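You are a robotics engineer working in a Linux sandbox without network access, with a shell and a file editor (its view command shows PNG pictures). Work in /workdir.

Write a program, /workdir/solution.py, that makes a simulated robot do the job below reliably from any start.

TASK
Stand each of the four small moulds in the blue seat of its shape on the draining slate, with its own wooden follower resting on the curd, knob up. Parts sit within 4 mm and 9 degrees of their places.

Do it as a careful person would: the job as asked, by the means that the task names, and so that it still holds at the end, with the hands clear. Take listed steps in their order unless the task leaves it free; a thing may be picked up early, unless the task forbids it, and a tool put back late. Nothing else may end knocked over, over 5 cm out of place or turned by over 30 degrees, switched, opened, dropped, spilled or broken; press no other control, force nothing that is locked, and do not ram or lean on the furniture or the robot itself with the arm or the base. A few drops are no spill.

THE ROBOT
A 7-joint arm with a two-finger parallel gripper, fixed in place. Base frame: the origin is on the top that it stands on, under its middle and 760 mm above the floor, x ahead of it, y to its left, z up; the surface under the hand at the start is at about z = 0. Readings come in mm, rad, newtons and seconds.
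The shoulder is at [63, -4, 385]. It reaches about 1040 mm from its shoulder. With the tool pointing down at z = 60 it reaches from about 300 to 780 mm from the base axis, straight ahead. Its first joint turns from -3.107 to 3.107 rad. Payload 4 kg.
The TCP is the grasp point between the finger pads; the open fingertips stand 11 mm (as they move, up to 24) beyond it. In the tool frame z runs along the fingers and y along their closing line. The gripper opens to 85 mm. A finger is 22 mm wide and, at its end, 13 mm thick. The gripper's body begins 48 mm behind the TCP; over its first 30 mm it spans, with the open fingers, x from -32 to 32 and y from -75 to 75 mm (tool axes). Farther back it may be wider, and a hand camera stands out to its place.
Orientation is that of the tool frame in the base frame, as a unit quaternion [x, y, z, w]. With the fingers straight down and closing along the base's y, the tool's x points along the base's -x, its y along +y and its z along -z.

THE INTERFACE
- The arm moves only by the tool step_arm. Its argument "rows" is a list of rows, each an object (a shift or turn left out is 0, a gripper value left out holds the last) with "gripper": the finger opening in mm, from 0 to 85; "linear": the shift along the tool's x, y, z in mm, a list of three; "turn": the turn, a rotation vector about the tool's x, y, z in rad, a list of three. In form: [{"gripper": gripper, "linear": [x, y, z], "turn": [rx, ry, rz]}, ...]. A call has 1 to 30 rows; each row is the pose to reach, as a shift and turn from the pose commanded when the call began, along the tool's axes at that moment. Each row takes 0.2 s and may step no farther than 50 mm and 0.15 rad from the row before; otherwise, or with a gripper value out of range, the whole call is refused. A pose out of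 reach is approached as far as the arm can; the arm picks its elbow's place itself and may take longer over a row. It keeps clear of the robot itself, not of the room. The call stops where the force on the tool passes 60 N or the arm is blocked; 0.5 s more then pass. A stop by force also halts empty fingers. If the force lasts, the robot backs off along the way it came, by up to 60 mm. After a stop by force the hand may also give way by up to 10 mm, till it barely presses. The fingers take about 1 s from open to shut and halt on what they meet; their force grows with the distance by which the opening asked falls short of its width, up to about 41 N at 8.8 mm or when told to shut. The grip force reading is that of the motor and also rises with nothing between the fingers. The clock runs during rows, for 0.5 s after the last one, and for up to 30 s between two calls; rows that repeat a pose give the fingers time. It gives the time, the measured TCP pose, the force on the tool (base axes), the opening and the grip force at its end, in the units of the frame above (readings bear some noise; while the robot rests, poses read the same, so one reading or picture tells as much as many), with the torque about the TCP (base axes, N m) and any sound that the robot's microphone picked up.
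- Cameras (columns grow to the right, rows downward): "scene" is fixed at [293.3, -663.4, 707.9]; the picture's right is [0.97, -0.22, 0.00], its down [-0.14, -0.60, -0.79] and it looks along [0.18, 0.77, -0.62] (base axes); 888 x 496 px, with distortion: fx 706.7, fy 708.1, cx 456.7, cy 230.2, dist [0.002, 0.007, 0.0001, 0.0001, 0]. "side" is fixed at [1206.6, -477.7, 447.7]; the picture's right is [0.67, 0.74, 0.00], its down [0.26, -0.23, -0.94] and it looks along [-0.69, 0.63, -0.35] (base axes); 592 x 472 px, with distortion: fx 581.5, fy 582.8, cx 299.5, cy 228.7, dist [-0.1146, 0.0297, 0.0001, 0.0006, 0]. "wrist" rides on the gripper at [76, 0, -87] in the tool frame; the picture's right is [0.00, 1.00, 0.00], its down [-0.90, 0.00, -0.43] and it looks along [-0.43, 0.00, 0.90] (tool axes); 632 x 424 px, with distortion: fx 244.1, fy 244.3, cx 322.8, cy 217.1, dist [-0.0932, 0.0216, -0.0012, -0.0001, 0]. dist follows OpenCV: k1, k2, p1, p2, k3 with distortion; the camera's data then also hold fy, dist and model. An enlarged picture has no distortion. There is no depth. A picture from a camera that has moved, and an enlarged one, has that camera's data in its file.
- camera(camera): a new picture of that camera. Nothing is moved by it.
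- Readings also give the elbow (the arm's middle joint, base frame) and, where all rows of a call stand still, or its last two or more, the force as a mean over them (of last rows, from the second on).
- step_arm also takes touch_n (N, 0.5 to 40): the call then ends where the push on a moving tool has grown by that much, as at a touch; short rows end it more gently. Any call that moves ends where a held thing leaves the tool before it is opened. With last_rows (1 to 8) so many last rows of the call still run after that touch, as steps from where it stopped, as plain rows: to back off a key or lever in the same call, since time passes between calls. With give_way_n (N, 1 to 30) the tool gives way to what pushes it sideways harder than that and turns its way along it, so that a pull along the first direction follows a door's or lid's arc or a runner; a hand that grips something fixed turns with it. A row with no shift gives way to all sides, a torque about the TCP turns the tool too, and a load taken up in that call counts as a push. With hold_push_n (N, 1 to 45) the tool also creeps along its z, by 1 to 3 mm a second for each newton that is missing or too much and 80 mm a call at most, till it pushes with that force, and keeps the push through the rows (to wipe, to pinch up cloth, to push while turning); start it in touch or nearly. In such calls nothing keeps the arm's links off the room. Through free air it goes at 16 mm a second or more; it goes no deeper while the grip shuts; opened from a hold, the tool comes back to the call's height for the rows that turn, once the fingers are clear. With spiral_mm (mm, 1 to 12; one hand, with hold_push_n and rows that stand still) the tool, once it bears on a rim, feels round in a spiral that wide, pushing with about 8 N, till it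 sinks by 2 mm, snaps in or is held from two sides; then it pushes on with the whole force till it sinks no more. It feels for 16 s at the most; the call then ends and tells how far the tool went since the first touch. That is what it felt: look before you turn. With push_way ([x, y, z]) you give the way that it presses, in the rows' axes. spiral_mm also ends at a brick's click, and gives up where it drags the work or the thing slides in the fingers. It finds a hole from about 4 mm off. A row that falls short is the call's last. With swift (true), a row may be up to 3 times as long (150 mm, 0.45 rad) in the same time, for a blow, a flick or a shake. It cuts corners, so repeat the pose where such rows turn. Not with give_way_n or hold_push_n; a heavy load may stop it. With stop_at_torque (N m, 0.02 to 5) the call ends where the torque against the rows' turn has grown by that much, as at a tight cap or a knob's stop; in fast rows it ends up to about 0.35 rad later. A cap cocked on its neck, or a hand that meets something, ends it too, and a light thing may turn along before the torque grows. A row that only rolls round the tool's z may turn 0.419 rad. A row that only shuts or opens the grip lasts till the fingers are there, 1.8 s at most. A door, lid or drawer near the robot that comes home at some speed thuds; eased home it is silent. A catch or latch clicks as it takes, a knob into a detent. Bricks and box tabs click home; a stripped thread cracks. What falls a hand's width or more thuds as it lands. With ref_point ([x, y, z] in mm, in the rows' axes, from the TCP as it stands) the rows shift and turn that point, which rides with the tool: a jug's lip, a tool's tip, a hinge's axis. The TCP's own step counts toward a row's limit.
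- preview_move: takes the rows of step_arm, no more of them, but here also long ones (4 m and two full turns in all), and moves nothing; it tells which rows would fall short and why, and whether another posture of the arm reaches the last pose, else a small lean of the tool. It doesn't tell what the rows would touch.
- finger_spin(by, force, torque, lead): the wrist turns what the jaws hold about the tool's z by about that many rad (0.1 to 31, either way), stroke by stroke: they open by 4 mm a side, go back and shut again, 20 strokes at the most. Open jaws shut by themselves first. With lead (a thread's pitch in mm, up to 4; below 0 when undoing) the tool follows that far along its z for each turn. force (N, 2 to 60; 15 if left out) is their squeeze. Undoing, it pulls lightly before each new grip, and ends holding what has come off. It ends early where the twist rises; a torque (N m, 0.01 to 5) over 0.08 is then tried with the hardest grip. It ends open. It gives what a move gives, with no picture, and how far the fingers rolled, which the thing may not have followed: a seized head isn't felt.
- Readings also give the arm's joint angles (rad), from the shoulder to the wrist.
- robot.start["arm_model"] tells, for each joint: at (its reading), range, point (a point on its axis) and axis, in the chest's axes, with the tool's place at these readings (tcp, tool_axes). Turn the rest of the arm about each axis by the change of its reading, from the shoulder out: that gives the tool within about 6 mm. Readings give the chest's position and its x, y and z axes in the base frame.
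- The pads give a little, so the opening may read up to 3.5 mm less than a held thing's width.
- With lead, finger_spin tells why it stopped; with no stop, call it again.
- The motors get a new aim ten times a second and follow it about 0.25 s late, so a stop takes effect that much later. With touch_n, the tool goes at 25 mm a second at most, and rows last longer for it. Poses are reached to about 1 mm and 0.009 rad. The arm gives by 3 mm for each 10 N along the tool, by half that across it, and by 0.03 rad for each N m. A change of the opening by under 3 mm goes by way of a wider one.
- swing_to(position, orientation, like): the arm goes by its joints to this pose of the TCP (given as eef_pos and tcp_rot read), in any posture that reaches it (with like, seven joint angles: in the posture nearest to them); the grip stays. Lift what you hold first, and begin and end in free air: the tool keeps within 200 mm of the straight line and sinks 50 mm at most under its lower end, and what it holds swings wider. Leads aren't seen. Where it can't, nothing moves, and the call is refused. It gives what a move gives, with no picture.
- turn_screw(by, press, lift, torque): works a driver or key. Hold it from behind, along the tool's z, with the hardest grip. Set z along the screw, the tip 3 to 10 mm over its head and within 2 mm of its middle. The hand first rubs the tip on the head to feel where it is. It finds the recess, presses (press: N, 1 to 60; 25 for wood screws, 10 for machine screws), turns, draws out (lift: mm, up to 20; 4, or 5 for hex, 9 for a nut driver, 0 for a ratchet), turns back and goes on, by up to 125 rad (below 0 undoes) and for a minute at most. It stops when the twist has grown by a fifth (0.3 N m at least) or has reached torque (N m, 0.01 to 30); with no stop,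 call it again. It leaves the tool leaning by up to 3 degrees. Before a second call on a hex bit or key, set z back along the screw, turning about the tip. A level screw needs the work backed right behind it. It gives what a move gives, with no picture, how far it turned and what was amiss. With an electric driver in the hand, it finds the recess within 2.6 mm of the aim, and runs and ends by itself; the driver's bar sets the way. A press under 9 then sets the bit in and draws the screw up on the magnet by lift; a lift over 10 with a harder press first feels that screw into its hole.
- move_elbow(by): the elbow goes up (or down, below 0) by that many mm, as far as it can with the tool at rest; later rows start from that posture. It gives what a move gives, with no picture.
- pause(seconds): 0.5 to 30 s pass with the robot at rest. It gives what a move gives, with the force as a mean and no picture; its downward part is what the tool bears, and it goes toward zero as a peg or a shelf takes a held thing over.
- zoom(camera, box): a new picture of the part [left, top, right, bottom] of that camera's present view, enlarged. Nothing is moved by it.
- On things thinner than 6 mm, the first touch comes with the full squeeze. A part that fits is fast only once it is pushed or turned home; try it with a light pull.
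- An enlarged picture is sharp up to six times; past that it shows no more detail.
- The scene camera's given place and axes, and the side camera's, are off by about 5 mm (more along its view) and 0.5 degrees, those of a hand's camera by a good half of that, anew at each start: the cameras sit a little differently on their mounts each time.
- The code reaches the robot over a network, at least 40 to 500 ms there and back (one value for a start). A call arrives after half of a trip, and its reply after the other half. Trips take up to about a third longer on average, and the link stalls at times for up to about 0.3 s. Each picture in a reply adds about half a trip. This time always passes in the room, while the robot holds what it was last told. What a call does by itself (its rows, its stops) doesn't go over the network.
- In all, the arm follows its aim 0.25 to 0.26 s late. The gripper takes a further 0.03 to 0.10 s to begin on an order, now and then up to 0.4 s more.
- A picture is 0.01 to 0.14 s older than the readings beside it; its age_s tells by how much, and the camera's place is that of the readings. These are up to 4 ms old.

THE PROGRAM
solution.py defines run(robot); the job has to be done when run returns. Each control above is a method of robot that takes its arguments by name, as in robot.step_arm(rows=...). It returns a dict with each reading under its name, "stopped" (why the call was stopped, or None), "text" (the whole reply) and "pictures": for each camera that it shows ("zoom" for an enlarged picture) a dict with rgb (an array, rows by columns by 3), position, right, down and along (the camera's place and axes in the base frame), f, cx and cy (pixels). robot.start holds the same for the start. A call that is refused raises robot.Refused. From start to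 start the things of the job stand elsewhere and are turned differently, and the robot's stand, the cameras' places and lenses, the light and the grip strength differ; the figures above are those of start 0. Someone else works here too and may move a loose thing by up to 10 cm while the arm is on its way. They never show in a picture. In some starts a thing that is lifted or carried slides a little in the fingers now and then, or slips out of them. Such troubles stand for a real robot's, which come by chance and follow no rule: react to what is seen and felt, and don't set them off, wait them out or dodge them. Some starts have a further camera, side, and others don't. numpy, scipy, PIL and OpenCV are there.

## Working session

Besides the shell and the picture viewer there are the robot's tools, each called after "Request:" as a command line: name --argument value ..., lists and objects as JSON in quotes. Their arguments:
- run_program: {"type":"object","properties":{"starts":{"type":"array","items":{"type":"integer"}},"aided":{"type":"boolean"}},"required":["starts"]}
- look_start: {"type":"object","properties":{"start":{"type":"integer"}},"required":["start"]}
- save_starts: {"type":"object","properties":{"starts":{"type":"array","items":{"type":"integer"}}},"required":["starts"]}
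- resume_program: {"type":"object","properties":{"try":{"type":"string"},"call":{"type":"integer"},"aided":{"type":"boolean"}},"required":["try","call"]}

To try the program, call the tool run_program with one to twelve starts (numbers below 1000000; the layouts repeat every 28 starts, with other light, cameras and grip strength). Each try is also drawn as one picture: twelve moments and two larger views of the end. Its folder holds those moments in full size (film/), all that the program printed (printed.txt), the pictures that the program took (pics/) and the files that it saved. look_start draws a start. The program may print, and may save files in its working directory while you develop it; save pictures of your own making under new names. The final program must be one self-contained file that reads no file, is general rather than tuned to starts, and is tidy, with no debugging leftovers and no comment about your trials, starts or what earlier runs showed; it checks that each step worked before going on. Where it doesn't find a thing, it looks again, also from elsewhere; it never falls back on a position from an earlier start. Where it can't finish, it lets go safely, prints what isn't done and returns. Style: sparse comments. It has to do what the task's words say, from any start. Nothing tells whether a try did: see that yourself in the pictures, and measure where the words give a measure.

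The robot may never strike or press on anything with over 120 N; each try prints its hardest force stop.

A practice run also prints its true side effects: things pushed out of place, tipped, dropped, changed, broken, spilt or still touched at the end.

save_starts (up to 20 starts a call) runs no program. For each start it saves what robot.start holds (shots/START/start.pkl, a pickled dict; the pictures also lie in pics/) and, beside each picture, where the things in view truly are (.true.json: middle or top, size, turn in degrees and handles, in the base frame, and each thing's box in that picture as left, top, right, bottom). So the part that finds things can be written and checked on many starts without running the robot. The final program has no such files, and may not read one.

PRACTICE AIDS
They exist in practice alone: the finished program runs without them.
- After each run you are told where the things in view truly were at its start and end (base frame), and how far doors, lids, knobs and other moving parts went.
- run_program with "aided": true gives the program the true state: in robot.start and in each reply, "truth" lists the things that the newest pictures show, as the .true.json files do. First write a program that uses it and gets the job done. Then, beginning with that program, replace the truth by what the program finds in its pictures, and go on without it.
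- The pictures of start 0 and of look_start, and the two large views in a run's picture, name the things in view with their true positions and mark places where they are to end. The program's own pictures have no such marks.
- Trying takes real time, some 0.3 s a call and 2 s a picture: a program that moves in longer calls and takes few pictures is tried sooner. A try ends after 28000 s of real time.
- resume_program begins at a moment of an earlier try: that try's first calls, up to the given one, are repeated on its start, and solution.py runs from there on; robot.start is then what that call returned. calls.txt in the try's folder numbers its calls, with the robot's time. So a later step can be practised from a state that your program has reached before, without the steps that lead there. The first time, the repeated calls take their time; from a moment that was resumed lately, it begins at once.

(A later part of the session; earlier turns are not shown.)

```bash
cd /workdir && cat src/5_job.py
```

```text
# The job

LIP = {'mould': SEAT_TOP - SLATE_TOP, 'follower': MOULD_TOP - CURD}
IN_HAND = (4, 0.7, 4, 0.7, 6, 4)
SEATED = {'mould': (10, 10, 5, 3, 3, 10), 'follower': (10, 10, 0.05, 3, 3, 10)}
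CARRYING_HEIGHT = MOULD_TOP + 8


class Setback(Exception):
    """A step went wrong; the job goes on from what is seen next."""


class Job:
    def __init__(self, robot):
        self.arm, self.bench = Arm(robot), Bench()
        self.scores = {}
        self.doubted = set()
        self.setbacks = Counter()
        self.held = self.grasp = self.in_hand = None

    # Moving and looking

    def riding_points(self, opening):
        points = hand_points(round(opening))
        if self.held:
            points = np.concatenate([points, apply(self.in_hand, SOLIDS[self.held].vertices)])
        return points

    def go(self, goal):
        """Through free air to the goal, over whatever stands in the way."""
        arm, bench = self.arm, self.bench
        if arm.wound_up() and not self.held:
            self.unwind()
        for _ in range(2):
            start, end = arm.here(), polar(goal)
            if self.held:
                bend, _ = bench.route(self.held, start, end)
                points = self.riding_points(arm.opening)
                hang = max(tool[2, 3] - apply(tool, points)[:, 2].min() for tool in (arm.aim, goal))
                height = max(bench.passing_height(start, end, bend, points, self.held), bench.table + CARRYING_HEIGHT + hang)
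                stopped = arm.travel(goal, height, 30, bend)
            else:
                height = max(bench.passing_height(start, end, STRAIGHT, hand_points(85), None), bench.table + 120)
                stopped = arm.travel(goal, height, opening=85)
            self.check_hold()
            if not stopped:
                return
            self.unwind()
        raise Setback(f'the arm did not get there ({stopped})')

    def unwind(self):
        radius, angle, _, twist, lean, roll = self.arm.here()
        self.arm.rise(260 - self.arm.aim[2, 3])
        self.check_hold()
        if not self.held:
            lean, roll = 0.2, 0.0
        self.arm.swing(from_polar(np.clip(radius, 480, 600), angle, 260, np.clip(twist, -2, 2), lean, roll))
        self.check_hold()

    def view(self, point=None, radius=None, screens=()):
        picture = self.arm.photograph() if point is None else self.arm.zoom(point, radius)
        screens = [hand_triangles(self.arm.tool, self.arm.opening), *screens]
        return View(picture, self.arm.mount_error, np.concatenate(screens))

    def overview(self, point, distance=380.0, twist=0.0):
        """The tool pose that has the camera over the point, or as near to that as the arm goes with ease."""
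        options = []
        for lean, slant, turned in product((0.35, 0.5, 0.2, 0.65), np.arange(-0.6, 0.3, 0.15), (0, 0.8, -0.8, 1.6, -1.6)):
            tool = self.arm.viewpoint(point, distance, bearing(point) + twist + turned, lean, slant)
            if 330 < stretch(tool) < 685 and polar(tool)[0] > 200 and abs(polar(tool)[3]) < 2.3:
                options.append((abs(lean - 0.35) + 2 * abs(slant) + 0.3 * abs(turned), tool))
        if not options:
            raise Setback('no viewpoint is in reach')
        return min(options, key=first)[1]

    def survey_from(self, tool):
        if self.arm.wound_up() or self.arm.travel(tool, 260, opening=85):
            self.unwind()
            self.arm.travel(tool, 260, opening=85)

    # Finding things

    def find_slate(self):
        """Looks round for the blue seats, then measures them and the camera's mounting from several sides."""
        facing = bearing(self.arm.aim[:3, 3])
        angles = sorted(np.arange(-2.4, 2.5, 0.6), key=lambda a: abs(a - facing) + 0.5 * abs(a))
        for radius, angle in product((480, 360, 560), angles):
            self.survey_from(from_polar(radius, angle, 400, 0, 0.35))
            score, slate = find_slate(self.view())
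            if score < 0.25:
                continue
            self.survey_from(self.overview(slate[:3, 3], 330))
            views = [self.view(slate[:3, 3], 180)]
            score, slate = find_slate(views[0])
            if score < 0.3:
                continue
            centre = slate[:3, 3] + 20 * UP
            for distance, twist, lean, slant in ((290, 1.57, 0.3, 0.1), (290, -1.57, 0.3, 0.1), (330, -1.57, 0, 0.6)):
                self.survey_from(self.arm.viewpoint(centre, distance, bearing(centre) + twist, lean, slant))
                views.append(self.view(centre, 130))
            slate, mount_error = calibrate(views, slate)
            if np.median([agreement(view, SEATS, slate) for view in views]) > 0.5:
                self.bench.move_slate(upright(*slate[:3, 3], yaw_of(slate)))
                self.arm.mount_error = mount_error
                return True
        return False

    def missing(self):
        return [name for name in SOLIDS if name not in self.bench.places]

    def record(self, name, where, score=1.0):
        self.bench.note(name, where)
        self.scores[name] = score

    def forget(self, name, doubt=False):
        self.bench.places.pop(name, None)
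        if doubt:
            self.doubted.add(name)

    def spot_missing(self, view):
        """Records the parts that stand on the table in the picture; of two readings of a thing the better holds."""
        bench = self.bench
        for kind in sorted({kind for _, kind in set(self.missing()) - self.doubted}):
            for score, name, where in spot(view, kind, bench.table):
                rivals = [other for other, place in bench.places.items() if other == name or apart(place, where) < 30]
                clear = SLATE.distance(bench.slate, where[None, :3, 3] + 12 * UP) > 10
                if clear and name not in self.doubted and all(score > self.scores[other] for other in rivals):
                    for other in rivals:
                        del bench.places[other], bench.last_seen[other]
                    self.record(name, where, score)

    def examine(self, name, point, leniency):
        """Looks at the point from three sides for the part, however it may lie."""
        bench = self.bench
        place = np.r_[point[:2], bench.table]
        tool, views = self.overview(place + 30 * UP), []
        for aside in ((0, 130), (-140, 0), (0, -130)):
            self.survey_from(shifted(tool, turn(tool_angles(tool)[0] * UP)[:, :2] @ aside))
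            views.append(self.view(place + 30 * UP, 100))
        floors = (15, 50) if bench.room(place, name) < 70 else (15,)
        score, where = max((locate(views, name, place + floor * UP) for floor in floors), key=first)
        if score > LOCATED[name[1]] - leniency:
            if tilt_of(where) < 4:
                height = bench.table if where[2, 3] < bench.table + 4 else where[2, 3]
                where = upright(*where[:2, 3], height, yaw_of(where))
            self.doubted.discard(name)
            self.record(name, where)

    def suspects(self, view, name, tried):
        """Spots in the picture that no known part accounts for, the likeliest for this part first."""
        bench = self.bench
        known = [bench.middle(other) for other in bench.places if other[1] == name[1]] + tried
        points = [p for p in blobs(view, name[1]) if all(norm((p - other)[:2]) > 25 for other in known)]
        return [p for _, p in sorted(((norm(p - bench.middle(name)) + 15 * k, p) for k, p in enumerate(points)), key=first)]

    def search(self, twist, leniency):
        """Looks over the table, the likeliest places first, till every part is found."""
        bench = self.bench
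        points = [from_polar(radius, angle, bench.table + 20, 0, 0)[:3, 3]
                  for radius in (290, 510, 730) for angle in np.arange(-2.6, 2.6, 220 / radius)]
        points += [np.r_[bench.middle(name)[:2], bench.table + 20] for name in self.missing() if name in bench.last_seen]
        tried = {name: [] for name in SOLIDS}
        for _ in range(14):
            lost = [name for name in self.missing() if name in bench.last_seen]
            if not self.missing():
                break
            middle = bench.middle(lost[0]) if lost else np.mean([bench.slate, *bench.places.values()], 0)[:3, 3]
            point = points.pop(np.argmin([norm(p - middle) for p in points]))
            points = [p for p in points if norm(p - point) > 60]
            self.survey_from(self.overview(point, twist=twist))
            view = self.view(point, 200)
            self.spot_missing(view)
            for name in lost:
                for suspect in self.suspects(view, name, tried[name])[:2]:
                    if name not in bench.places and len(tried[name]) < 6:
                        tried[name].append(suspect)
                        self.examine(name, suspect, leniency)
        if bench.places and not bench.open_side:
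            bench.open_side = np.sign((inverse(bench.slate) @ np.mean(list(bench.places.values()), 0))[1, 3])

    def remeasure(self, view, name):
        """Finds a known part again near its place, or forgets it."""
        solid, before = SOLIDS[name], self.bench.places[name]
        if self.bench.on_table(name):
            score, seen, where = identify(view, name[1], before[:3, 3], 12)
            found = seen == name and score > SIGHTED[name[1]]
        else:
            where = track(view, solid, before, 5)
            found = agreement(view, solid, where) > SIGHTED[name[1]] - 0.1
        if found:
            self.record(name, where)
        else:
            self.forget(name, doubt=self.setbacks[name] > 0 or not self.bench.on_table(name))

    def review(self, name, radius):
        """Measures the part and its neighbours anew, and tells how far it has moved."""
        bench, before = self.bench, self.bench.places[name]
        view = self.view(bench.middle(name), radius, bench.screens(name) if not bench.on_table(name) else ())
        for other, where in list(bench.places.items()):
            if other == name or bench.on_table(other) and view.shows(apply(where, SOLIDS[other].vertices)).mean() > 0.9:
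                self.remeasure(view, other)
        self.spot_missing(view)
        if name not in bench.places:
            raise Setback('it is not where it was')
        alike = [bench.places[name] @ upright(0, 0, 0, yaw) for yaw in symmetries(name)]
        self.record(name, min(alike, key=lambda where: norm(turn_between(where, before))))
        corners = SOLIDS[name].vertices
        return norm(apply(bench.places[name], corners) - apply(before, corners), axis=1).max()

    # Handling a part

    def holding(self):
        return self.arm.reading['finger_force'] > 8 and abs(self.arm.opening - self.grasp.width) < 7

    def check_hold(self):
        if self.held and not self.holding():
            name, self.held = self.held, None
            self.bench.last_seen[name] = self.arm.tool @ self.in_hand
            self.forget(name, doubt=True)
            self.arm.rise(70)
            raise Setback('it slipped out of the fingers')

    def pick(self, name, grasp):
        arm, bench = self.arm, self.bench
        opening = min(grasp.width + GAPE, 85)
        self.go(backed(bench.places[name] @ grasp.tool, 100))
        if self.review(name, 110) > 7:
            raise Setback('it has been moved')
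        stopped = arm.line(backed(bench.places[name] @ grasp.tool, 55), 15, opening=opening)
        if self.review(name, 45) > 4:
            raise Setback('it has been moved')
        tool = bench.places[name] @ grasp.tool
        if bench.crowding(name, grasp, bench.places[name]) == np.inf:
            raise Setback('there is no room for the fingers')
        self.grasp = grasp
        stopped = stopped or arm.line(backed(tool, 45)) or arm.line(tool, touch_n=4)
        if not stopped:
            arm.grip(grasp.width - 12)
        if stopped or not self.holding():
            arm.grip(opening)
            arm.line(backed(arm.aim, 70), 30)
            self.forget(name, doubt=True)
            raise Setback('the fingers did not get hold of it')
        self.held, self.in_hand = name, inverse(arm.tool) @ bench.places[name]

    def measure_hold(self, reach):
        """Finds how the part sits in the fingers; it may have slid or swung about the pads."""
        solid, tool = SOLIDS[self.held], self.arm.tool
        centre = apply(tool @ self.in_hand, solid.middle)
        view = self.view(centre, 41 + reach)
        patch = Patch(view, centre, 51 + reach, 0.6, 0.8)
        tries = []
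        for swing, sunk in product(np.radians(np.arange(-4, 5)) * reach, (-3, 0, 3, 6, 10)):
            where = shifted(tool @ pose(turn((0, swing, 0)), (0, 0, 0)) @ self.in_hand, -sunk * UP)
            score, moved = patch.match(solid, where, reach, keep_height=False)
            tries.append((score - 0.25 * abs(swing) - 0.004 * (abs(sunk) + norm((moved - where)[:3, 3])), moved))
        fits = [refine(solid, where, [view], IN_HAND, axes=tool[:3, :3])
                for where in (tool @ self.in_hand, *(where for _, where in sorted(tries, key=first)[-3:]))]
        scores = [agreement(view, solid, where) for where in fits]
        best = np.argmax(scores + np.array([0.03, 0, 0, 0]))
        if scores[best] > 0.3:
            self.in_hand = inverse(tool) @ fits[best]

    def measure_home(self, name):
        """Measures the seat or the mould that is to take the held part; tells whether it is still there."""
        bench, mould = self.bench, (name[0], 'mould')
        held = apply(self.arm.tool @ self.in_hand, SOLIDS[name].triangles)
        if name == mould:
            view = self.view(bench.home(name)[:3, 3], 90, [held, *bench.screens(name)])
            slate = track(view, SEATS, bench.slate, 8, (10, 10, 0.05, 0.02, 0.02, 0.3))
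            found = agreement(view, SEATS, slate) > 0.1
            if found:
                bench.move_slate(slate)
        else:
            view = self.view(bench.middle(mould), 50, [held])
            where = track(view, SOLIDS[mould], bench.places[mould], 5)
            found = agreement(view, SOLIDS[mould], where) > 0.25
            if found:
                self.record(mould, where)
        return found

    def lower(self, target, above, below):
        """Lowers the held part till it bears, and tells how far it then stands above the target."""
        hand = inverse(self.in_hand)
        self.arm.line(shifted(target, above * UP) @ hand, 15)
        self.check_hold()
        self.arm.line(shifted(target, -below * UP) @ hand, touch_n=8)
        self.check_hold()
        return (self.arm.tool @ self.in_hand)[2, 3] - target[2, 3]

    def release(self):
        name, self.held = self.held, None
        self.record(name, self.arm.tool @ self.in_hand)
        self.arm.grip(self.grasp.width + 9)
        self.arm.line(backed(self.arm.aim, 35), 15)
        self.arm.line(backed(self.arm.aim, 60), 30, opening=85)

    def set_down(self, name, target):
        """Puts the held part down loose; where it comes to rest is left to the next search."""
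        self.go(shifted(target, 22 * UP) @ inverse(self.in_hand))
        self.lower(target, 16, 12)
        self.release()
        self.forget(name, doubt=tilt_of(target) > FALLS_UPRIGHT[name[1]])

    def insert(self, name, target):
        """Puts the held part home. If it does not go in, both are measured again from where more of them shows."""
        arm, bench, lip = self.arm, self.bench, LIP[name[1]]
        within = inverse(bench.home(name)) @ target
        for aside, reach in ((0, 4), (50, 4), (35, 9)):
            back = -aside * level(tool_angles(target @ self.grasp.tool)[0])
            lookout = shifted(target, back + (lip + 18) * UP) @ inverse(self.in_hand)
            while aside and bench.clearance(apply(lookout, self.riding_points(arm.opening)), name) < 12:
                lookout = shifted(lookout, 4 * UP)
            self.go(lookout)
            self.measure_hold(reach)
            if not self.measure_home(name):
                continue
            target = bench.home(name) @ within
            if aside:
                self.go(shifted(target, (lip + 12) * UP) @ inverse(self.in_hand))
            if self.lower(target, lip + 6, 7) < lip / 2:
                self.release()
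                return
            arm.rise(20)
        raise Setback('it does not go in')

    def inspect(self, name, views):
        """Measures a part that has been put home, and forgets it if it is not there."""
        solid, home = SOLIDS[name], self.bench.home(name)
        where = upright(*home[:3, 3], yaw_of(self.bench.places[name]))
        where = refine(solid, track(views[0], solid, where, 3), views, SEATED[name[1]])
        self.record(name, where)
        if np.mean([agreement(view, solid, where) for view in views]) < 0.4 or not self.bench.done(name):
            self.forget(name, doubt=True)
            raise Setback('it does not sit right')

    def move(self, name, plan):
        bench, source = self.bench, self.bench.places[name]
        try:
            self.pick(name, plan.grasp)
        except Setback:
            bench.shunned.append(source @ plan.grasp.tool)
            raise
        if apart(plan.target, bench.home(name)) > 5:
            return self.set_down(name, plan.target)
        try:
            self.insert(name, plan.target)
        except Setback:
            if self.held:
                self.set_down(name, bench.places[name])
                self.find_slate() if name[1] == 'mould' else self.forget((name[0], 'mould'), doubt=True)
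            raise
        self.inspect(name, [self.view(bench.middle(name), 50, bench.screens(name))])

    def choose(self):
        """The next part and its move: first what lies astray, then the moulds, and of those the easiest."""
        bench, options = self.bench, []
        for name in self.undone():
            if name in bench.places and self.setbacks[name] < 8:
                plan = bench.next_move(name)
                if plan.grasp:
                    ends = (polar(where @ plan.grasp.tool) for where in (bench.places[name], plan.target))
                    rank = 30 * bench.on_table(name) + 15 * (name[1] == 'follower') + 3 * self.setbacks[name]
                    options.append((rank + plan.cost + bench.route(name, *ends)[1] / 25, name, plan))
        return min(options, key=first, default=(0, None, None))[1:]

    def look_over(self):
        """Measures all that has been put home once more from two sides; tells whether it still sits right."""
        bench, shots = self.bench, []
        centre = bench.slate[:3, 3] + 50 * UP
        tool = self.overview(centre, 300)
        placed = [name for name in SOLIDS if bench.done(name)]
        for side in (-1, 1):
            self.survey_from(shifted(tool, side * 70 * tool[:3, 1]))
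            shots.append({shape: self.view(bench.middle((shape, kind)) + 15 * UP, 55) for shape, kind in placed if kind == 'mould'})
        for name in placed:
            views = [shot[name[0]] for shot in shots]
            for view in views:
                view.screens = np.concatenate(bench.screens(name) or [view.screens])
            try:
                self.inspect(name, views)
            except Setback as setback:
                self.report(name, setback)
        return all(bench.done(name) for name in placed)

    def undone(self):
        return [name for name in SOLIDS if not self.bench.done(name)]

    def report(self, name, setback):
        self.setbacks[name] += 1
        print(f'{" ".join(name)}: {setback}')

    def work(self):
        arm = self.arm
        arm.rise(360 - arm.aim[2, 3])
        arm.swing(from_polar(480, bearing(arm.aim[:3, 3]), 400, 0, 0.35))
        if not self.find_slate():
            raise Setback('the slate was not found')
        sought, rounds = set(), 2
        for _ in range(45):
            if set(self.missing()) - sought:
                self.search(twist=0.0, leniency=0.0)
                self.search(twist=1.0, leniency=0.09)
            sought = set(self.missing())
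            name, plan = self.choose()
            if name:
                try:
                    self.move(name, plan)
                except Setback as setback:
                    self.report(name, setback)
                    self.let_go()
            elif self.look_over():
                sought, rounds = set(), rounds - 1
                if not self.missing() or not rounds:
                    return

    def let_go(self):
        """Sets down what the fingers still hold, right where they are."""
        if self.held:
            name, drop = self.held, apply(self.arm.tool @ self.in_hand, SOLIDS[self.held].vertices)[:, 2].min()
            self.arm.line(shifted(self.arm.aim, (self.bench.table - drop - 8) * UP), touch_n=8)
            self.release()
            self.forget(name, doubt=True)


def run(robot):
    job = Job(robot)
    try:
        job.work()
    except (Setback, robot.Refused) as reason:
        print(f'Stopped: {reason}')
    job.let_go()
    job.arm.rise(260 - job.arm.aim[2, 3])
    left = job.undone()
    print('Not done: ' + ', '.join(' '.join(name) for name in left) if left else 'All moulds and followers are in place.')
```

```bash
cd /workdir && cat dev/spy.py dev/ev.sh dev/tr.sh dev/t_x.py dev/t_loc.py dev/draw.py dev/drops.py dev/build.sh; ls runs; ls runs/013*
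```

```text
import json, pickle, time, traceback
_run = run
def run(robot):
    T={}; log=[]; out=open('trace.txt','w'); state={}
    def say(*a): print('%6.1f'%state.get('t',0),*a,file=out,flush=True)
    globals().update(say=say,STATE=state,TRUTH=T)
    def note(r):
        state['t']=r.get('t',state.get('t',0))
        for t in r.get('truth') or []: T[t['name']]=dict(t,t=state['t'])
    note(robot.start)
    class Spy:
        def __getattr__(s,n):
            f=getattr(robot,n)
            if n in ('start','Refused'): return f
            def g(**k):
                r=f(**k); note(r); state['n']=state.get('n',0)+1
                if n not in ('zoom','camera','preview_move'):
                    say('   #%d'%state['n'],n,len(k.get('rows',())),{a:b for a,b in k.items() if a not in ('rows','like','position','orientation')} or '',r['eef_pos'],'F',r['force'],'w',r['grip_width'],r['finger_force'],'j',np.round(r['joint angles'],1).tolist(),(r['stopped'] or '')[:70],r.get('sound') or '')
                return r
            return g
    def err(name,w):
        t=T.get(' '.join(name))
        if not t: return ''
        k=SYMMETRY[name[0]]; c=apply(w,SOLIDS[name].middle)
        return 'err %s yaw %.1f tilt %.1f/%s age %.0f'%((c-t['centre']).round(1).tolist(),np.degrees(wrap(k*(yaw_of(w)-np.radians(t['yaw'])))/k),tilt_of(w),t['tilt'],state['t']-t['t'])
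    def hook(cls,n,after=None,before=None):
        f=getattr(cls,n) if cls else globals()[n]
        def g(*a,**k):
            if before: say(n,'<',before(*a,**k))
            try: r=f(*a,**k)
            except Exception as e: say(n,'!',repr(e)); raise
            if after: say(n,'>',after(a[0],r,*a[1:],**k))
            return r
        setattr(cls,n,g) if cls else globals().update({n:g})
    def keep(self,v,*a,**k):
        p=dict(v.picture); p['png']=cv2.imencode('.jpg',p.pop('rgb'),[cv2.IMWRITE_JPEG_QUALITY,98])[1]
        log.append(dict(tag=traceback.extract_stack()[-3].name,t=state['t'],pic=p,tool=self.arm.tool,w=self.arm.opening,T=dict(T),mount=self.arm.mount_error,held=self.held,in_hand=self.in_hand,places=dict(self.bench.places),last=dict(self.bench.last_seen),slate=self.bench.slate,args=a[:2],note=state.get('note'),side=self.bench.open_side,feet=list(self.bench.footprints)))
        state['v']=v
        return '%d #%d %s'%(len(log)-1,state['n'],log[-1]['tag'])
    hook(Job,'view',keep)
    def rec(s,r,n,w,*a):
        who=traceback.extract_stack()[-3].name
        return '%s %s %s %s %s %s'%(who,'-'.join(n),w[:3,3].round(1).tolist(),'%.2f'%agreement(state['v'],SOLIDS[n],w) if who not in ('release',) else '',err(n,w),'DONE' if s.bench.done(n) else '')
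    hook(Job,'record',rec)
    hook(Job,'forget',lambda s,r,n,doubt=False:(n,doubt))
    hook(Job,'move',before=lambda s,n,p:(n,'cost %.1f'%p.cost,polar(s.bench.places[n]@p.grasp.tool).round(2).tolist(),polar(p.target@p.grasp.tool).round(2).tolist(),float(round(p.grasp.width,1)),'tilt %.0f>%.0f'%(tilt_of(s.bench.places[n]),tilt_of(p.target))))
    def pre(s,*a): state['ih']=s.in_hand; return ''
    def post(s,r,*a):
        d=s.in_hand@inverse(state['ih']); c=apply(state['ih'],SOLIDS[s.held].middle)
        return (apply(d,c)-c).round(1).tolist(),np.degrees(turn_between(np.eye(4),d)).round(1).tolist(),'%.2f'%agreement(state['v'],SOLIDS[s.held],s.arm.tool@s.in_hand),err(s.held,s.arm.tool@s.in_hand)
    hook(Job,'measure_hold',post,pre)
    def pre2(s,n): state['home']=s.bench.home(n); return ''
    def post2(s,r,n):
        h=s.bench.home(n); m=(n[0],'mould')
        return bool(r),(h-state['home'])[:3,3].round(1).tolist(),'%.2f'%np.degrees(wrap(yaw_of(h)-yaw_of(state['home']))),'%.2f'%(agreement(state['v'],SEATS,s.bench.slate) if n==m else agreement(state['v'],SOLIDS[m],s.bench.places[m]))
    hook(Job,'measure_home',post2,pre2)
    hook(Job,'lower',lambda s,r,*a:'%.1f'%r)
    hook(Job,'unwind',before=lambda s:'')
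    hook(None,'locate',lambda v,r,n,p:(n,p.round().tolist(),'%.2f'%r[0],err(n,r[1]),'cpu %.0f'%time.process_time()))
    hook(Job,'find_slate',lambda s,r:(s.bench.slate[:3,3].round(1).tolist(),np.degrees(yaw_of(s.bench.slate)).round(1),s.arm.mount_error.round(3).tolist()))
    for n,a,b in EXTRA: hook(Job,n,a,b)
    try: _run(Spy())
    except Exception: traceback.print_exc(file=out); print(traceback.format_exc()[-600:])
    say('TRUTH',json.dumps(T))
    say('end cpu %.0f'%time.process_time()); out.close()
    pickle.dump(log,open('log.pkl','wb'))
EXTRA=[]
# usage: ev.sh RUN [FROM_T] [TO_T] : events without routine calls
sed 's/np.float64//g; s/np.False_/F/; s/np.True_/T/; s/stopped in row \([0-9]*\): the force on the tool changed.*/touch r\1/' /workdir/runs/$1/trace.txt | awk -v a=${2:-0} -v b=${3:-99999} '$1+0>=a && $1+0<=b' | grep -E 'DROP|locate|move |forget|unwind| lower >|fell short|record > inspect|measure_ho.. >|!|swing|left the|Trace|Error' | cut -c1-${W:-190}
# usage: tr.sh RUN PATTERN BEFORE AFTER
sed 's/np.float64//g; s/stopped in row \([0-9]*\): the force on the tool changed.*/touch r\1/' /workdir/runs/$1/trace.txt | grep -v 'measure_ho.. <' | grep -v TRUTH | grep -m${5:-1} -B$3 -A$4 -E "$2" | cut -c1-180
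from draw import *
import re
def views(run):
    L=load('/workdir/runs/'+run)
    for l in L: l['v']=View(l['pic'],l['mount'],hand_triangles(l['tool'],l['w']))
    return L
if __name__=='__main__':
  ims=[]
  for run,t in (('011_start1',86),('011_start3',427),('011_start26',193),('011_start11',1377)):
    l=[l for l in views(run) if l['t']>t][0]; ims.append(l['pic']['rgb'][...,::-1].copy())
  for run in ('011_start3','011_start7','011_start13','011_start14'):
    L=views(run); n=('heart' if run.endswith('13') else 'triangle','follower')
    k=[i for i,l in enumerate(L) if l['tag']=='inspect' and n in l['places'] and l['places'][n][2,3]>30][0]
    l=L[k]; w=L[k+1]['places'].get(n); print(run,l['places'][n][:3,3],w[:3,3],tilt_of(w))
    ims.append(overlay(l['v'],[(SOLIDS[n],w,(0,0,255)),(SOLIDS[n],l['places'][n],(0,255,0))],(w[:3,3]+10*UP,45),2))
  sheet(ims,4,'a.jpg',(480,400))
from t_x import *
def cases(run):
    L=views(run); out=[]
    names=[ast.literal_eval(re.search(r"locate > \((\('\w+', '\w+'\))",l)[1]) for l in open('/workdir/runs/%s/trace.txt'%run) if 'locate >' in l]
    ex=[l for l in L if l['tag']=='examine']
    for k,name in enumerate(names):
        tri=ex[3*k:3*k+3]; l=tri[-1]
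        for x in tri: x['v'].screens=np.concatenate([x['v'].screens]+[apply(w,SOLIDS[n].triangles) for n,w in x['places'].items()])
        t=l['T'].get(' '.join(name)); place=l['args'][0]-30*UP
        out.append(dict(run=run,t=l['t'],name=name,views=[x['v'] for x in tri],place=place,truth=t,l=l,there=norm(np.array(t['centre'][:2])-place[:2])<45))
    return out
import ast
if __name__=='__main__':
    C=sum((cases('012_start%d'%n) for n in (0,2,5,12)),[])
    ims=[]
    for c in C:
        print(c['run'],c['t'],c['name'],c['there'],c['truth']['tilt'],(np.array(c['truth']['centre'])-c['place']).round())
    pick=[c for c in C if c['there']]
    for c in [pick[i] for i in (0,1,5,6,7,13,15,16)]:
        for v in c['views']: ims.append(overlay(v,[],(np.array(c['truth']['centre'],float),55)))
    sheet(ims,6,'a.jpg',(300,300))
from t_parts import *
def overlay(v,items,crop=None,scale=1):
    im=v.picture['rgb'][...,::-1].copy()
    if scale!=1: im=cv2.resize(im,None,fx=scale,fy=scale,interpolation=cv2.INTER_CUBIC)
    for solid,w,col in items:
        p,_,_=solid.contour(w,v.eye,v.screens)
        for x,y in (v.project(p)+0.5)*scale-0.5: cv2.circle(im,(int(x*16),int(y*16)),10,col,-1,cv2.LINE_AA,4)
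    if crop is not None:
        c=(v.project(crop[0])*scale).astype(int); h=int(crop[1]/v.grain(crop[0])*scale)
        im=np.pad(im,((h+900,h+900),(h+900,h+900),(0,0)))[c[1]+900:c[1]+900+2*h,c[0]+900:c[0]+900+2*h]
    return im
_insert=Job.insert
DROPPED=set()
def _sab(self,name,target):
    rng=np.random.default_rng(abs(int(self.arm.robot.start['eef_pos'][0]*1000+self.arm.robot.start['pictures']['wrist']['f']*1e4))+list(SOLIDS).index(name))
    if name in DROPPED or rng.random()>SHARE: return _insert(self,name,target)
    DROPPED.add(name); b=self.bench; arm=self.arm
    mode=rng.choice(['slate','slate','slate','table','table','part'] if MODES is None else MODES)
    out=b.open_side*b.slate[:3,1]; lip=LIP[name[1]]
    if mode=='slate':
        w=shifted(target,out*rng.uniform(0,55)+b.slate[:3,0]*rng.uniform(-20,20)+(lip+rng.uniform(15,30))*UP); tilt=0
    else:
        others=[n for n in b.places if n!=name and b.on_table(n) and b.beyond_table(b.middle(n))<-25]
        if mode=='part' and others:
            p=b.middle(others[rng.integers(len(others))])+rng.uniform(8,35)*level(rng.uniform(0,7)); tilt=0
        else:
            p=b.free_spots(name)[0]; tilt=rng.uniform(55,65)
        w=pose(target[:3,:3],np.r_[p[:2],b.table+58])
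    tool=w@inverse(self.in_hand)
    if tilt:
        heading=bearing(p)+rng.uniform(-2.3,2.3); t0=tool_angles(tool)[1]
        for lean in np.radians([tilt,-tilt]):
            t=pose(tool_rotation(heading,np.clip(t0+lean,-1.2,1.2)),np.r_[p[:2],b.table+(90 if lean>0 else 130)])
            if strain(t)<np.inf: tool=t; break
    self.go(tool)
    say('DROP',name,mode,(arm.tool@self.in_hand)[:3,3].round().tolist(),round(tilt_of(arm.tool@self.in_hand)))
    arm.grip(min(85,self.grasp.width+25)); arm.robot.pause(seconds=0.5)
    self.check_hold()
Job.insert=_sab
SHARE=0.7; MODES=None
cd /workdir
python3 - "$@" <<'PY'
import glob,sys
parts=[open(f).read().strip('\n') for f in sorted(glob.glob('src/[0-9]*.py'))]
s='\n\n\n'.join(parts)+'\n'
for extra in sys.argv[1:]: s+=open('dev/%s.py'%extra).read()
open('solution.py','w').write(s)
PY
002_start1
004_start4
005_start27
006_start0
007_start0
008_start21
008_start3
009_start28
009_start29
009_start33
009_start34
009_start35
009_start37
009_start38
009_start40
009_start41
009_start44
009_start45
009_start50
010_start0
010_start2
011_start1
011_start11
011_start12
011_start13
011_start14
011_start21
011_start26
011_start3
011_start5
011_start6
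011_start7
011_start9
012_start0
012_start12
012_start2
012_start5
013_start1
013_start10
013_start11
013_start15
013_start16
013_start17
013_start18
013_start19
013_start26
013_start3
013_start4
013_start8
runs/013_start1:
calls.txt
film
film.png
log.pkl
pics
printed.txt
solution.py
trace.txt

runs/013_start10:
calls.txt
film
film.png
log.pkl
pics
printed.txt
solution.py
trace.txt

runs/013_start11:
calls.txt
film
film.png
log.pkl
pics
printed.txt
solution.py
trace.txt

runs/013_start15:
calls.txt
film
film.png
log.pkl
pics
printed.txt
solution.py
trace.txt

runs/013_start16:
calls.txt
film
film.png
log.pkl
pics
printed.txt
solution.py
trace.txt

runs/013_start17:
calls.txt
film
film.png
log.pkl
pics
printed.txt
solution.py
trace.txt

runs/013_start18:
calls.txt
film
film.png
log.pkl
pics
printed.txt
solution.py
trace.txt

runs/013_start19:
calls.txt
film
film.png
log.pkl
pics
printed.txt
solution.py
trace.txt

runs/013_start26:
calls.txt
film
film.png
log.pkl
pics
printed.txt
solution.py
trace.txt

runs/013_start3:
calls.txt
film
film.png
log.pkl
pics
printed.txt
solution.py
trace.txt

runs/013_start4:
calls.txt
film
film.png
log.pkl
pics
printed.txt
solution.py
trace.txt

runs/013_start8:
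calls.txt
film
film.png
log.pkl
pics
printed.txt
solution.py
trace.txt
```

```bash
cd /workdir && cat runs/013_start18/printed.txt; sh dev/ev.sh 013_start18 215 330; echo; cat runs/013_start3/printed.txt; grep -n "does not sit" runs/013_start3/trace.txt | head
```

```text
round follower: it does not sit right
round follower: it has been moved
round follower: it is not where it was
round follower: the fingers did not get hold of it
round follower: the fingers did not get hold of it
round follower: the fingers did not get hold of it
round follower: there is no room for the fingers
round follower: the fingers did not get hold of it
Not done: round follower
 224.6 measure_hold > ([0.9, 1.1, -0.7], [0.0, 0.4, 0.3], '0.56', 'err [-0.7, -0.4, 1.2] yaw -0.6 tilt 1.6/1 age 0')
 224.6 measure_home > (True, [-0.3, 0.7, -1.3], '-161.29', '0.46')
 233.7 lower > 1.3
 237.5 record > inspect round-follower [560.7, 156.7, 46.5] 0.61 err [0.3, -0.6, -0.9] yaw -1.7 tilt 1.7/0 age 0 
 237.5 forget > (('round', 'follower'), True)
 237.5 move ! Setback('it does not sit right')
 237.5 unwind < 
 244.2    #134 swing_to 0  [602.0, 148.9, 260.4] F [-0.3, -0.5, 0.7] w 84.8 0.1 j [0.5, 0.8, 0.3, 1.2, -0.1, 1.3, -2.0]  
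 257.1 locate > (('round', 'follower'), [572.0, 149.0, 15.0], '0.65', 'err [1.5, 2.5, -24.4] yaw 4.6 tilt 170.7/0 age 0', 'cpu 61')
 257.1 locate > (('round', 'follower'), [572.0, 149.0, 50.0], '0.59', 'err [0.5, -1.9, 7.2] yaw 9.0 tilt 9.2/0 age 0', 'cpu 71')
 257.1 move < (('round', 'mould'), 'cost 3.1', [526.76, 0.3, 52.34, -0.49, 0.01, -0.0], [563.05, 0.84, 37.42, 0.1, 0.0, 0.0], 55.8, 'tilt 1>0')
 298.7 lower > 1.0
 302.1 forget > (('round', 'mould'), F)
 316.6 locate > (('round', 'mould'), [441.0, 293.0, 15.0], '0.63', 'err [15.7, -152.4, 15.4] yaw -2.9 tilt 88.6/0 age 0', 'cpu 91')
 316.6 locate > (('round', 'mould'), [441.0, 293.0, 50.0], '0.41', 'err [10.9, -148.2, 34.7] yaw -5.3 tilt 93.5/0 age 0', 'cpu 101')

heart mould: it slipped out of the fingers
triangle follower: it slipped out of the fingers
square follower: it does not sit right
square follower: it has been moved
square follower: it has been moved
square follower: it has been moved
square follower: it is not where it was
square follower: the fingers did not get hold of it
square follower: the fingers did not get hold of it
square follower: it has been moved
Not done: square follower
```

```bash
cd /workdir && for d in runs/013_start*; do grep "record > inspect" $d/trace.txt | sed "s/^/$(basename $d | cut -c10-) /" | grep follower | head -4 | cut -c1-150; done
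```

```text
1  214.1 record > inspect square-follower [446.6, 270.3, 47.8] 0.48 err [-3.4, -0.9, 0.5] yaw 0.6 tilt 0.5/0 age 0 DONE
1  236.0 record > inspect round-follower [561.0, 158.7, 47.9] 0.61 err [-0.1, 0.8, 0.5] yaw 0.8 tilt 0.2/0 age 0 DONE
1  259.9 record > inspect triangle-follower [504.8, 214.9, 47.7] 0.58 err [-7.2, 6.5, 0.2] yaw 3.3 tilt 1.7/0 age 0 DONE
1  291.4 record > inspect heart-follower [615.5, 103.6, 47.9] 0.71 err [-1.7, 1.0, 0.5] yaw -0.2 tilt 0.9/0 age 0 DONE
10  203.2 record > inspect square-follower [449.3, 269.5, 48.3] 0.61 err [0.3, -1.4, 0.9] yaw -0.2 tilt 0.3/0 age 0 DONE
10  228.3 record > inspect round-follower [560.2, 156.1, 48.1] 0.59 err [-0.5, -0.7, 0.7] yaw -2.1 tilt 1.1/0 age 0 DONE
10  254.2 record > inspect triangle-follower [505.8, 213.1, 48.3] 0.63 err [2.3, 6.3, 1.0] yaw -1.3 tilt 1.2/0 age 0 DONE
10  285.3 record > inspect heart-follower [617.3, 100.6, 48.5] 0.50 err [-0.0, -1.1, 1.2] yaw -3.8 tilt 0.9/0 age 0 DONE
11  231.1 record > inspect square-follower [526.9, -142.0, 47.6] 0.68 err [-1.2, -0.0, 0.2] yaw 0.7 tilt 0.3/0 age 0 DONE
11  259.4 record > inspect triangle-follower [602.8, -143.0, 48.4] 0.68 err [-2.3, 0.1, 0.8] yaw 0.2 tilt 3.1/0 age 0 DONE
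11  287.4 record > inspect round-follower [683.6, -141.3, 47.4] 0.52 err [-1.2, -0.3, 0.1] yaw 7.4 tilt 0.5/0 age 0 DONE
11  488.9 record > inspect heart-follower [763.8, -141.5, 47.7] 0.75 err [-1.1, -0.5, 0.4] yaw -0.2 tilt 0.8/0 age 0 DONE
15  209.1 record > inspect square-follower [445.9, 270.3, 48.8] 0.72 err [-1.1, 0.2, 1.4] yaw -0.5 tilt 0.4/0 age 0 DONE
15  230.6 record > inspect round-follower [559.7, 159.3, 49.3] 0.58 err [-0.9, 0.4, 1.9] yaw -0.5 tilt 1.4/0 age 0 DONE
15  253.8 record > inspect triangle-follower [503.8, 215.0, 49.0] 0.67 err [-1.4, 0.3, 1.7] yaw 0.1 tilt 0.3/0 age 0 DONE
15  276.8 record > inspect heart-follower [614.8, 103.3, 48.8] 0.60 err [-1.6, 0.1, 1.5] yaw 0.2 tilt 0.4/0 age 0 DONE
16  349.2 record > inspect square-follower [626.3, -93.5, 47.7] 0.64 err [-0.5, -0.5, 0.3] yaw 1.0 tilt 0.6/0 age 0 DONE
16  377.9 record > inspect round-follower [784.0, -92.6, 47.3] 0.69 err [0.3, -0.6, -0.0] yaw -0.5 tilt 1.0/0 age 0 DONE
16  412.4 record > inspect triangle-follower [706.4, -92.3, 47.4] 0.69 err [-7.4, -1.0, 0.0] yaw 1.9 tilt 0.8/0 age 0 DONE
16  449.8 record > inspect heart-follower [864.8, -91.5, 47.5] 0.72 err [-0.3, -0.2, 0.2] yaw -1.1 tilt 0.3/0 age 0 DONE
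17  294.6 record > inspect round-follower [560.3, 159.1, 47.9] 0.60 err [-0.7, -1.0, 0.6] yaw 0.4 tilt 0.4/0 age 0 DONE
17  318.5 record > inspect square-follower [447.5, 271.3, 47.7] 0.52 err [-2.3, 1.4, 0.3] yaw -0.0 tilt 0.5/0 age 0 DONE
17  341.8 record > inspect triangle-follower [502.0, 214.8, 47.9] 0.63 err [0.2, 6.5, 0.5] yaw -2.1 tilt 3.8/0 age 0 DONE
17  425.2 record > inspect heart-follower [614.0, 102.9, 47.9] 0.50 err [-3.6, -0.1, 0.6] yaw 1.3 tilt 0.8/0 age 0 DONE
18  185.4 record > inspect triangle-follower [504.7, 211.7, 47.5] 0.56 err [-5.5, 4.1, 0.1] yaw 0.3 tilt 0.7/0 age 0 DONE
18  209.8 record > inspect square-follower [447.7, 267.8, 48.2] 0.51 err [-2.9, -1.6, 0.8] yaw -0.0 tilt 2.5/0 age 0 DONE
18  237.5 record > inspect round-follower [560.7, 156.7, 46.5] 0.61 err [0.3, -0.6, -0.9] yaw -1.7 tilt 1.7/0 age 0 
18  883.0 record > inspect heart-follower [617.9, 103.0, 47.7] 0.50 err [0.4, -0.7, 0.4] yaw -0.3 tilt 1.2/0 age 0 DONE
19  207.9 record > inspect square-follower [448.3, 267.1, 48.3] 0.64 err [-1.6, -3.0, 0.9] yaw 3.2 tilt 2.7/0 age 0 DONE
19  231.2 record > inspect round-follower [561.4, 157.4, 48.3] 0.62 err [0.1, -0.8, 1.0] yaw -1.6 tilt 0.9/0 age 0 DONE
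19  256.3 record > inspect triangle-follower [502.6, 213.0, 48.2] 0.59 err [-8.4, 1.8, 0.9] yaw 0.2 tilt 1.4/0 age 0 DONE
19  281.4 record > inspect heart-follower [615.7, 101.0, 48.2] 0.70 err [-0.7, -1.7, 0.8] yaw -0.9 tilt 1.1/0 age 0 DONE
26  253.5 record > inspect square-follower [577.3, -89.4, 48.0] 0.64 err [-0.4, 1.4, 0.6] yaw 1.4 tilt 1.1/0 age 0 DONE
26  277.4 record > inspect round-follower [732.3, -91.1, 48.6] 0.52 err [-2.3, 2.1, 1.3] yaw 1.4 tilt 1.9/0 age 0 DONE
26  304.1 record > inspect triangle-follower [654.5, -90.5, 48.3] 0.56 err [-0.6, 2.1, 1.2] yaw -2.7 tilt 3.0/0 age 0 DONE
26  331.7 record > inspect heart-follower [814.7, -90.3, 48.5] 0.76 err [-0.2, 0.9, 1.2] yaw 0.5 tilt 0.4/0 age 0 DONE
3  279.8 record > inspect round-follower [382.3, -586.1, 48.4] 0.59 err [-1.7, -0.1, 1.0] yaw 0.1 tilt 0.1/0 age 0 DONE
3  303.5 record > inspect square-follower [271.4, -472.4, 47.8] 0.70 err [-0.8, -0.1, 0.4] yaw 1.2 tilt 1.0/0 age 0 DONE
3  381.7 record > inspect heart-follower [439.1, -640.3, 48.5] 0.73 err [-0.6, 0.4, 1.1] yaw 0.2 tilt 1.1/0 age 0 DONE
3  403.9 record > inspect triangle-follower [324.9, -529.0, 47.7] 0.71 err [-1.0, 0.2, 0.3] yaw -1.1 tilt 0.5/0 age 0 DONE
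4  296.9 record > inspect square-follower [448.0, 268.0, 49.4] 0.66 err [1.0, -1.6, 2.1] yaw -1.2 tilt 1.3/0 age 0 DONE
4  319.5 record > inspect round-follower [561.4, 157.3, 49.2] 0.61 err [1.2, -1.0, 1.9] yaw 1.8 tilt 1.1/0 age 0 DONE
4  344.4 record > inspect triangle-follower [505.3, 213.8, 49.2] 0.69 err [0.2, -1.5, 1.8] yaw -1.5 tilt 0.5/0 age 0 DONE
4  368.7 record > inspect heart-follower [617.7, 101.5, 49.2] 0.69 err [0.4, -1.3, 1.9] yaw 0.3 tilt 1.1/0 age 0 DONE
8  241.2 record > inspect triangle-follower [504.6, 216.3, 48.7] 0.58 err [-6.6, 5.9, 1.3] yaw 2.7 tilt 1.2/0 age 0 DONE
8  266.9 record > inspect square-follower [446.9, 270.5, 48.5] 0.67 err [-1.2, 1.9, 1.1] yaw 0.5 tilt 2.8/0 age 0 DONE
8  293.5 record > inspect round-follower [558.1, 160.8, 48.1] 0.69 err [0.0, 1.8, 0.8] yaw 1.1 tilt 0.2/0 age 0 DONE
8  322.0 record > inspect heart-follower [616.4, 104.2, 48.3] 0.65 err [-0.3, 1.0, 1.0] yaw -1.9 tilt 1.2/0 age 0 DONE
```

```bash
cd /workdir && grep -E "record > (inspect|measure_home)|measure_home >|find_slate >" runs/013_start18/trace.txt | sed 's/np.float64//g' | head -24 | cut -c1-170; echo; sh dev/ev.sh 013_start3 400 520
```

```text
  33.0 find_slate > ([532.0, 185.4, -0.2], (135.2), [-3.312, 1.754, -3.301, 0.006, 0.008, 0.001])
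  81.5 measure_home > (True, [-0.3, -0.3, 0.0], '-0.05', '0.47')
  89.2 record > inspect square-mould [449.7, 269.2, 15.2] 0.80 err [0.3, -1.1, 1.2] yaw 0.2 tilt 1.4/0 age 0 DONE
 106.6 measure_home > (True, [-0.5, -0.4, 0.0], '0.06', '0.41')
 114.2 record > inspect triangle-mould [504.3, 212.8, 14.5] 0.73 err [0.1, -0.6, 0.4] yaw 0.3 tilt 0.7/0 age 0 DONE
 129.6 measure_home > (True, [-0.0, 1.0, -0.0], '0.07', '0.20')
 136.8 record > inspect heart-mould [617.1, 101.5, 14.7] 0.74 err [-0.3, -0.6, 0.7] yaw 0.0 tilt 0.5/0 age 0 DONE
 154.2 measure_home > (True, [-0.2, 0.2, 0.0], '-0.15', '0.27')
 161.6 record > inspect round-mould [559.8, 157.1, 14.8] 0.71 err [0.4, -0.8, 0.8] yaw 0.4 tilt 0.9/0 age 0 DONE
 178.2 record > measure_home triangle-mould [503.7, 213.1, 14.5] 0.56 err [-0.6, -0.3, 0.4] yaw -0.5 tilt 0.7/0 age 0 DONE
 178.2 measure_home > (True, [-0.4, -0.9, -0.0], '-0.66', '0.56')
 185.4 record > inspect triangle-follower [504.7, 211.7, 47.5] 0.56 err [-5.5, 4.1, 0.1] yaw 0.3 tilt 0.7/0 age 0 DONE
 202.5 record > measure_home square-mould [449.5, 269.4, 15.2] 0.56 err [0.1, -1.0, 1.2] yaw 0.2 tilt 1.4/0 age 0 DONE
 202.5 measure_home > (True, [0.4, -0.7, -0.0], '0.10', '0.56')
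 209.8 record > inspect square-follower [447.7, 267.8, 48.2] 0.51 err [-2.9, -1.6, 0.8] yaw -0.0 tilt 2.5/0 age 0 DONE
 224.6 record > measure_home round-mould [563.5, 156.3, 14.8] 0.46 err [4.2, -1.6, 0.8] yaw -0.7 tilt 0.9/0 age 0 
 224.6 measure_home > (True, [-0.3, 0.7, -1.3], '-161.29', '0.46')
 237.5 record > inspect round-follower [560.7, 156.7, 46.5] 0.61 err [0.3, -0.6, -0.9] yaw -1.7 tilt 1.7/0 age 0 
 850.9 measure_home > (True, [0.0, -0.2, 0.0], '0.02', '0.39')
 858.1 record > inspect round-mould [561.5, 158.6, 15.1] 0.68 err [0.1, -0.3, 1.1] yaw 0.7 tilt 0.9/0 age 0 DONE
 876.3 record > measure_home heart-mould [616.6, 101.2, 14.7] 0.68 err [-0.9, -1.0, 0.7] yaw 0.1 tilt 0.5/0 age 0 DONE
 876.3 measure_home > (True, [-0.3, -0.3, 0.0], '0.22', '0.68')
 883.0 record > inspect heart-follower [617.9, 103.0, 47.7] 0.50 err [0.4, -0.7, 0.4] yaw -0.3 tilt 1.2/0 age 0 DONE
 889.9 record > inspect heart-mould [617.4, 101.9, 15.4] 0.00 err [0.2, -1.3, 1.4] yaw -0.4 tilt 0.2/0 age 0 DONE

 400.0 lower > -0.3
 403.9 record > inspect triangle-follower [324.9, -529.0, 47.7] 0.71 err [-1.0, 0.2, 0.3] yaw -1.1 tilt 0.5/0 age 0 DONE
 410.3 record > inspect heart-mould [438.3, -640.0, 14.7] 0.00 err [-1.8, 0.7, 0.7] yaw -0.4 tilt 0.2/0 age 0 DONE
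 410.3 record > inspect heart-follower [438.6, -640.7, 47.7] 0.00 err [-0.8, 0.4, 0.3] yaw -1.6 tilt 1.5/0 age 0 DONE
 410.3 record > inspect round-mould [382.2, -584.7, 15.2] 0.00 err [-0.8, 0.3, 1.2] yaw 0.1 tilt 0.1/0 age 0 DONE
 410.3 record > inspect round-follower [382.4, -585.5, 48.2] 0.00 err [-1.6, 0.5, 0.9] yaw 1.2 tilt 0.2/0 age 0 DONE
 410.3 record > inspect triangle-mould [325.6, -528.7, 15.4] 0.17 err [0.4, 7.4, 1.4] yaw -0.3 tilt 0.2/0 age 0 DONE
 410.3 record > inspect triangle-follower [324.8, -529.8, 48.5] 0.06 err [-1.1, -0.2, 1.1] yaw 0.2 tilt 1.1/0 age 0 DONE
 410.3 record > inspect square-mould [271.9, -474.0, 15.4] 0.71 err [-0.0, -0.9, 1.4] yaw 0.1 tilt 0.2/0 age 0 DONE
 410.3 record > inspect square-follower [269.4, -471.2, 48.5] 0.63 err [-1.8, 0.2, 1.1] yaw -1.5 tilt 2.7/0 age 0 
 410.3 forget > (('square', 'follower'), True)
 423.4 locate > (('square', 'follower'), [266.0, -459.0, 15.0], '0.67', 'err [-4.9, 1.8, -23.4] yaw 30.2 tilt 167.8/0 age 0', 'cpu 156')
 423.4 locate > (('square', 'follower'), [266.0, -459.0, 50.0], '0.59', 'err [-1.7, -0.4, -14.9] yaw 13.2 tilt 170.2/0 age 0', 'cpu 175')
 423.4 move < (('square', 'follower'), 'cost 21.9', [511.98, -1.15, 69.48, 0.39, 0.38, -0.06], [485.37, -0.88, 36.18, -0.17, -0.38, 0.0], 42.6, 'tilt 168>124')
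 457.9 move ! Setback('it has been moved')
 457.9 move < (('square', 'follower'), 'cost 23.2', [508.68, -1.16, 67.01, 0.41, 0.77, -0.08], [537.44, -0.93, 37.05, -0.12, 0.0, 0.0], 42.6, 'tilt 168>124')
 461.6 move ! Setback('it has been moved')
 461.6 move < (('square', 'follower'), 'cost 23.2', [517.43, -1.15, 67.45, 0.59, 0.58, 0.0], [539.54, -0.93, 35.45, -0.12, -0.19, 0.0], 49.9, 'tilt 168>124')
 464.9 move ! Setback('it has been moved')
 464.9 move < (('square', 'follower'), 'cost 25.7', [509.42, -1.16, 64.6, 0.65, 0.96, -0.0], [538.87, -0.93, 35.59, -0.12, 0.0, 0.0], 49.9, 'tilt 168>113')
 468.3 forget > (('square', 'follower'), True)
 468.3 move ! Setback('it is not where it was')
 481.4 locate > (('square', 'follower'), [267.0, -458.0, 15.0], '0.67', 'err [-5.0, 2.8, -22.3] yaw 14.0 tilt 166.5/0 age 0', 'cpu 199')
 481.4 locate > (('square', 'follower'), [267.0, -458.0, 50.0], '0.59', 'err [-0.3, -2.3, -18.2] yaw -26.6 tilt 167.6/0 age 0', 'cpu 219')
 481.4 move < (('square', 'follower'), 'cost 25.7', [511.62, -1.15, 70.47, 0.38, 0.38, -0.03], [485.6, -0.88, 35.49, -0.17, -0.38, -0.0], 42.6, 'tilt 167>123')
```

```bash
cd /workdir && cat dev/t_parts.py | head -30; cat dev/data.py | head -60
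```

```text
from data import *
from solution import *
import time
cal=pickle.load(open('cal.pkl','rb'))
def true_pose(t,name,z):
    y=np.radians(t['yaw']); m=SOLIDS[name].middle
    c=np.array(t['centre'],float)-turn(y*UP)@m
    return upright(c[0],c[1],z,y)
def yerr(name,a,b):
    k=SYMMETRY[name[0]]; return np.degrees(wrap(k*(yaw_of(a)-yaw_of(b)))/k)
if __name__=='__main__':
  for r in RUNS[int(sys.argv[1])::2]:
    L=load(r); slate,m=cal[r]; z=slate[2,3]
    for l in L:
        if l['tag']!='survey': continue
        v=View(l['pic'],m,hand_triangles(l['tool'],l['w']))
        T={n:true_pose(l['T'][' '.join(n)],n,z) for n in SOLIDS if ' '.join(n) in l['T']}
        vis={n for n,w in T.items() if v.shows(apply(w,SOLIDS[n].vertices)).mean()>0.9}
        t0=time.time(); out=[]; got=set(); fp=[]
        for kind in ('mould','follower'):
            B=blobs(v,kind)
            for i,p in enumerate(B):
                f=identify(v,[n for n in SOLIDS if n[1]==kind],np.array([p[0],p[1],z]),18)
                if not f: continue
                s,n,w=f[0]; s2=max([x[0] for x in f if x[1]!=n],default=0)
                near=[k for k in T if apart(T[k],w)<12]
                if near and near[0][1]==kind:
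                    k=near[0]; got.add(k)
                    out.append('%s%s#%d %.2f/%.2f%s %.1f/%.0f'%(k[0][0],k[1][0],i,s,s2,'' if k==n else ' WRONG',apart(T[k],w),yerr(k,w,T[k]) if k[0]!='round' else 0))
                else: fp.append('%s%.2f'%(kind[0],s))
import pickle, glob, cv2, numpy as np, sys
sys.path.insert(0,'/workdir')
def load(run):
    L=pickle.load(open(run+'/log.pkl','rb'))
    for l in L: l['pic']['rgb']=cv2.imdecode(l['pic'].pop('png'),1)
    return L
RUNS=sorted(p[:-8] for p in glob.glob('/workdir/runs/00[89]_*/log.pkl'))
def sheet(ims,cols,path,size=(474,316)):
    ims=[cv2.resize(i,size,interpolation=cv2.INTER_AREA) for i in ims]
    while len(ims)%cols: ims.append(np.zeros_like(ims[0]))
    cv2.imwrite(path,np.vstack([np.hstack(ims[i:i+cols]) for i in range(0,len(ims),cols)]))
```

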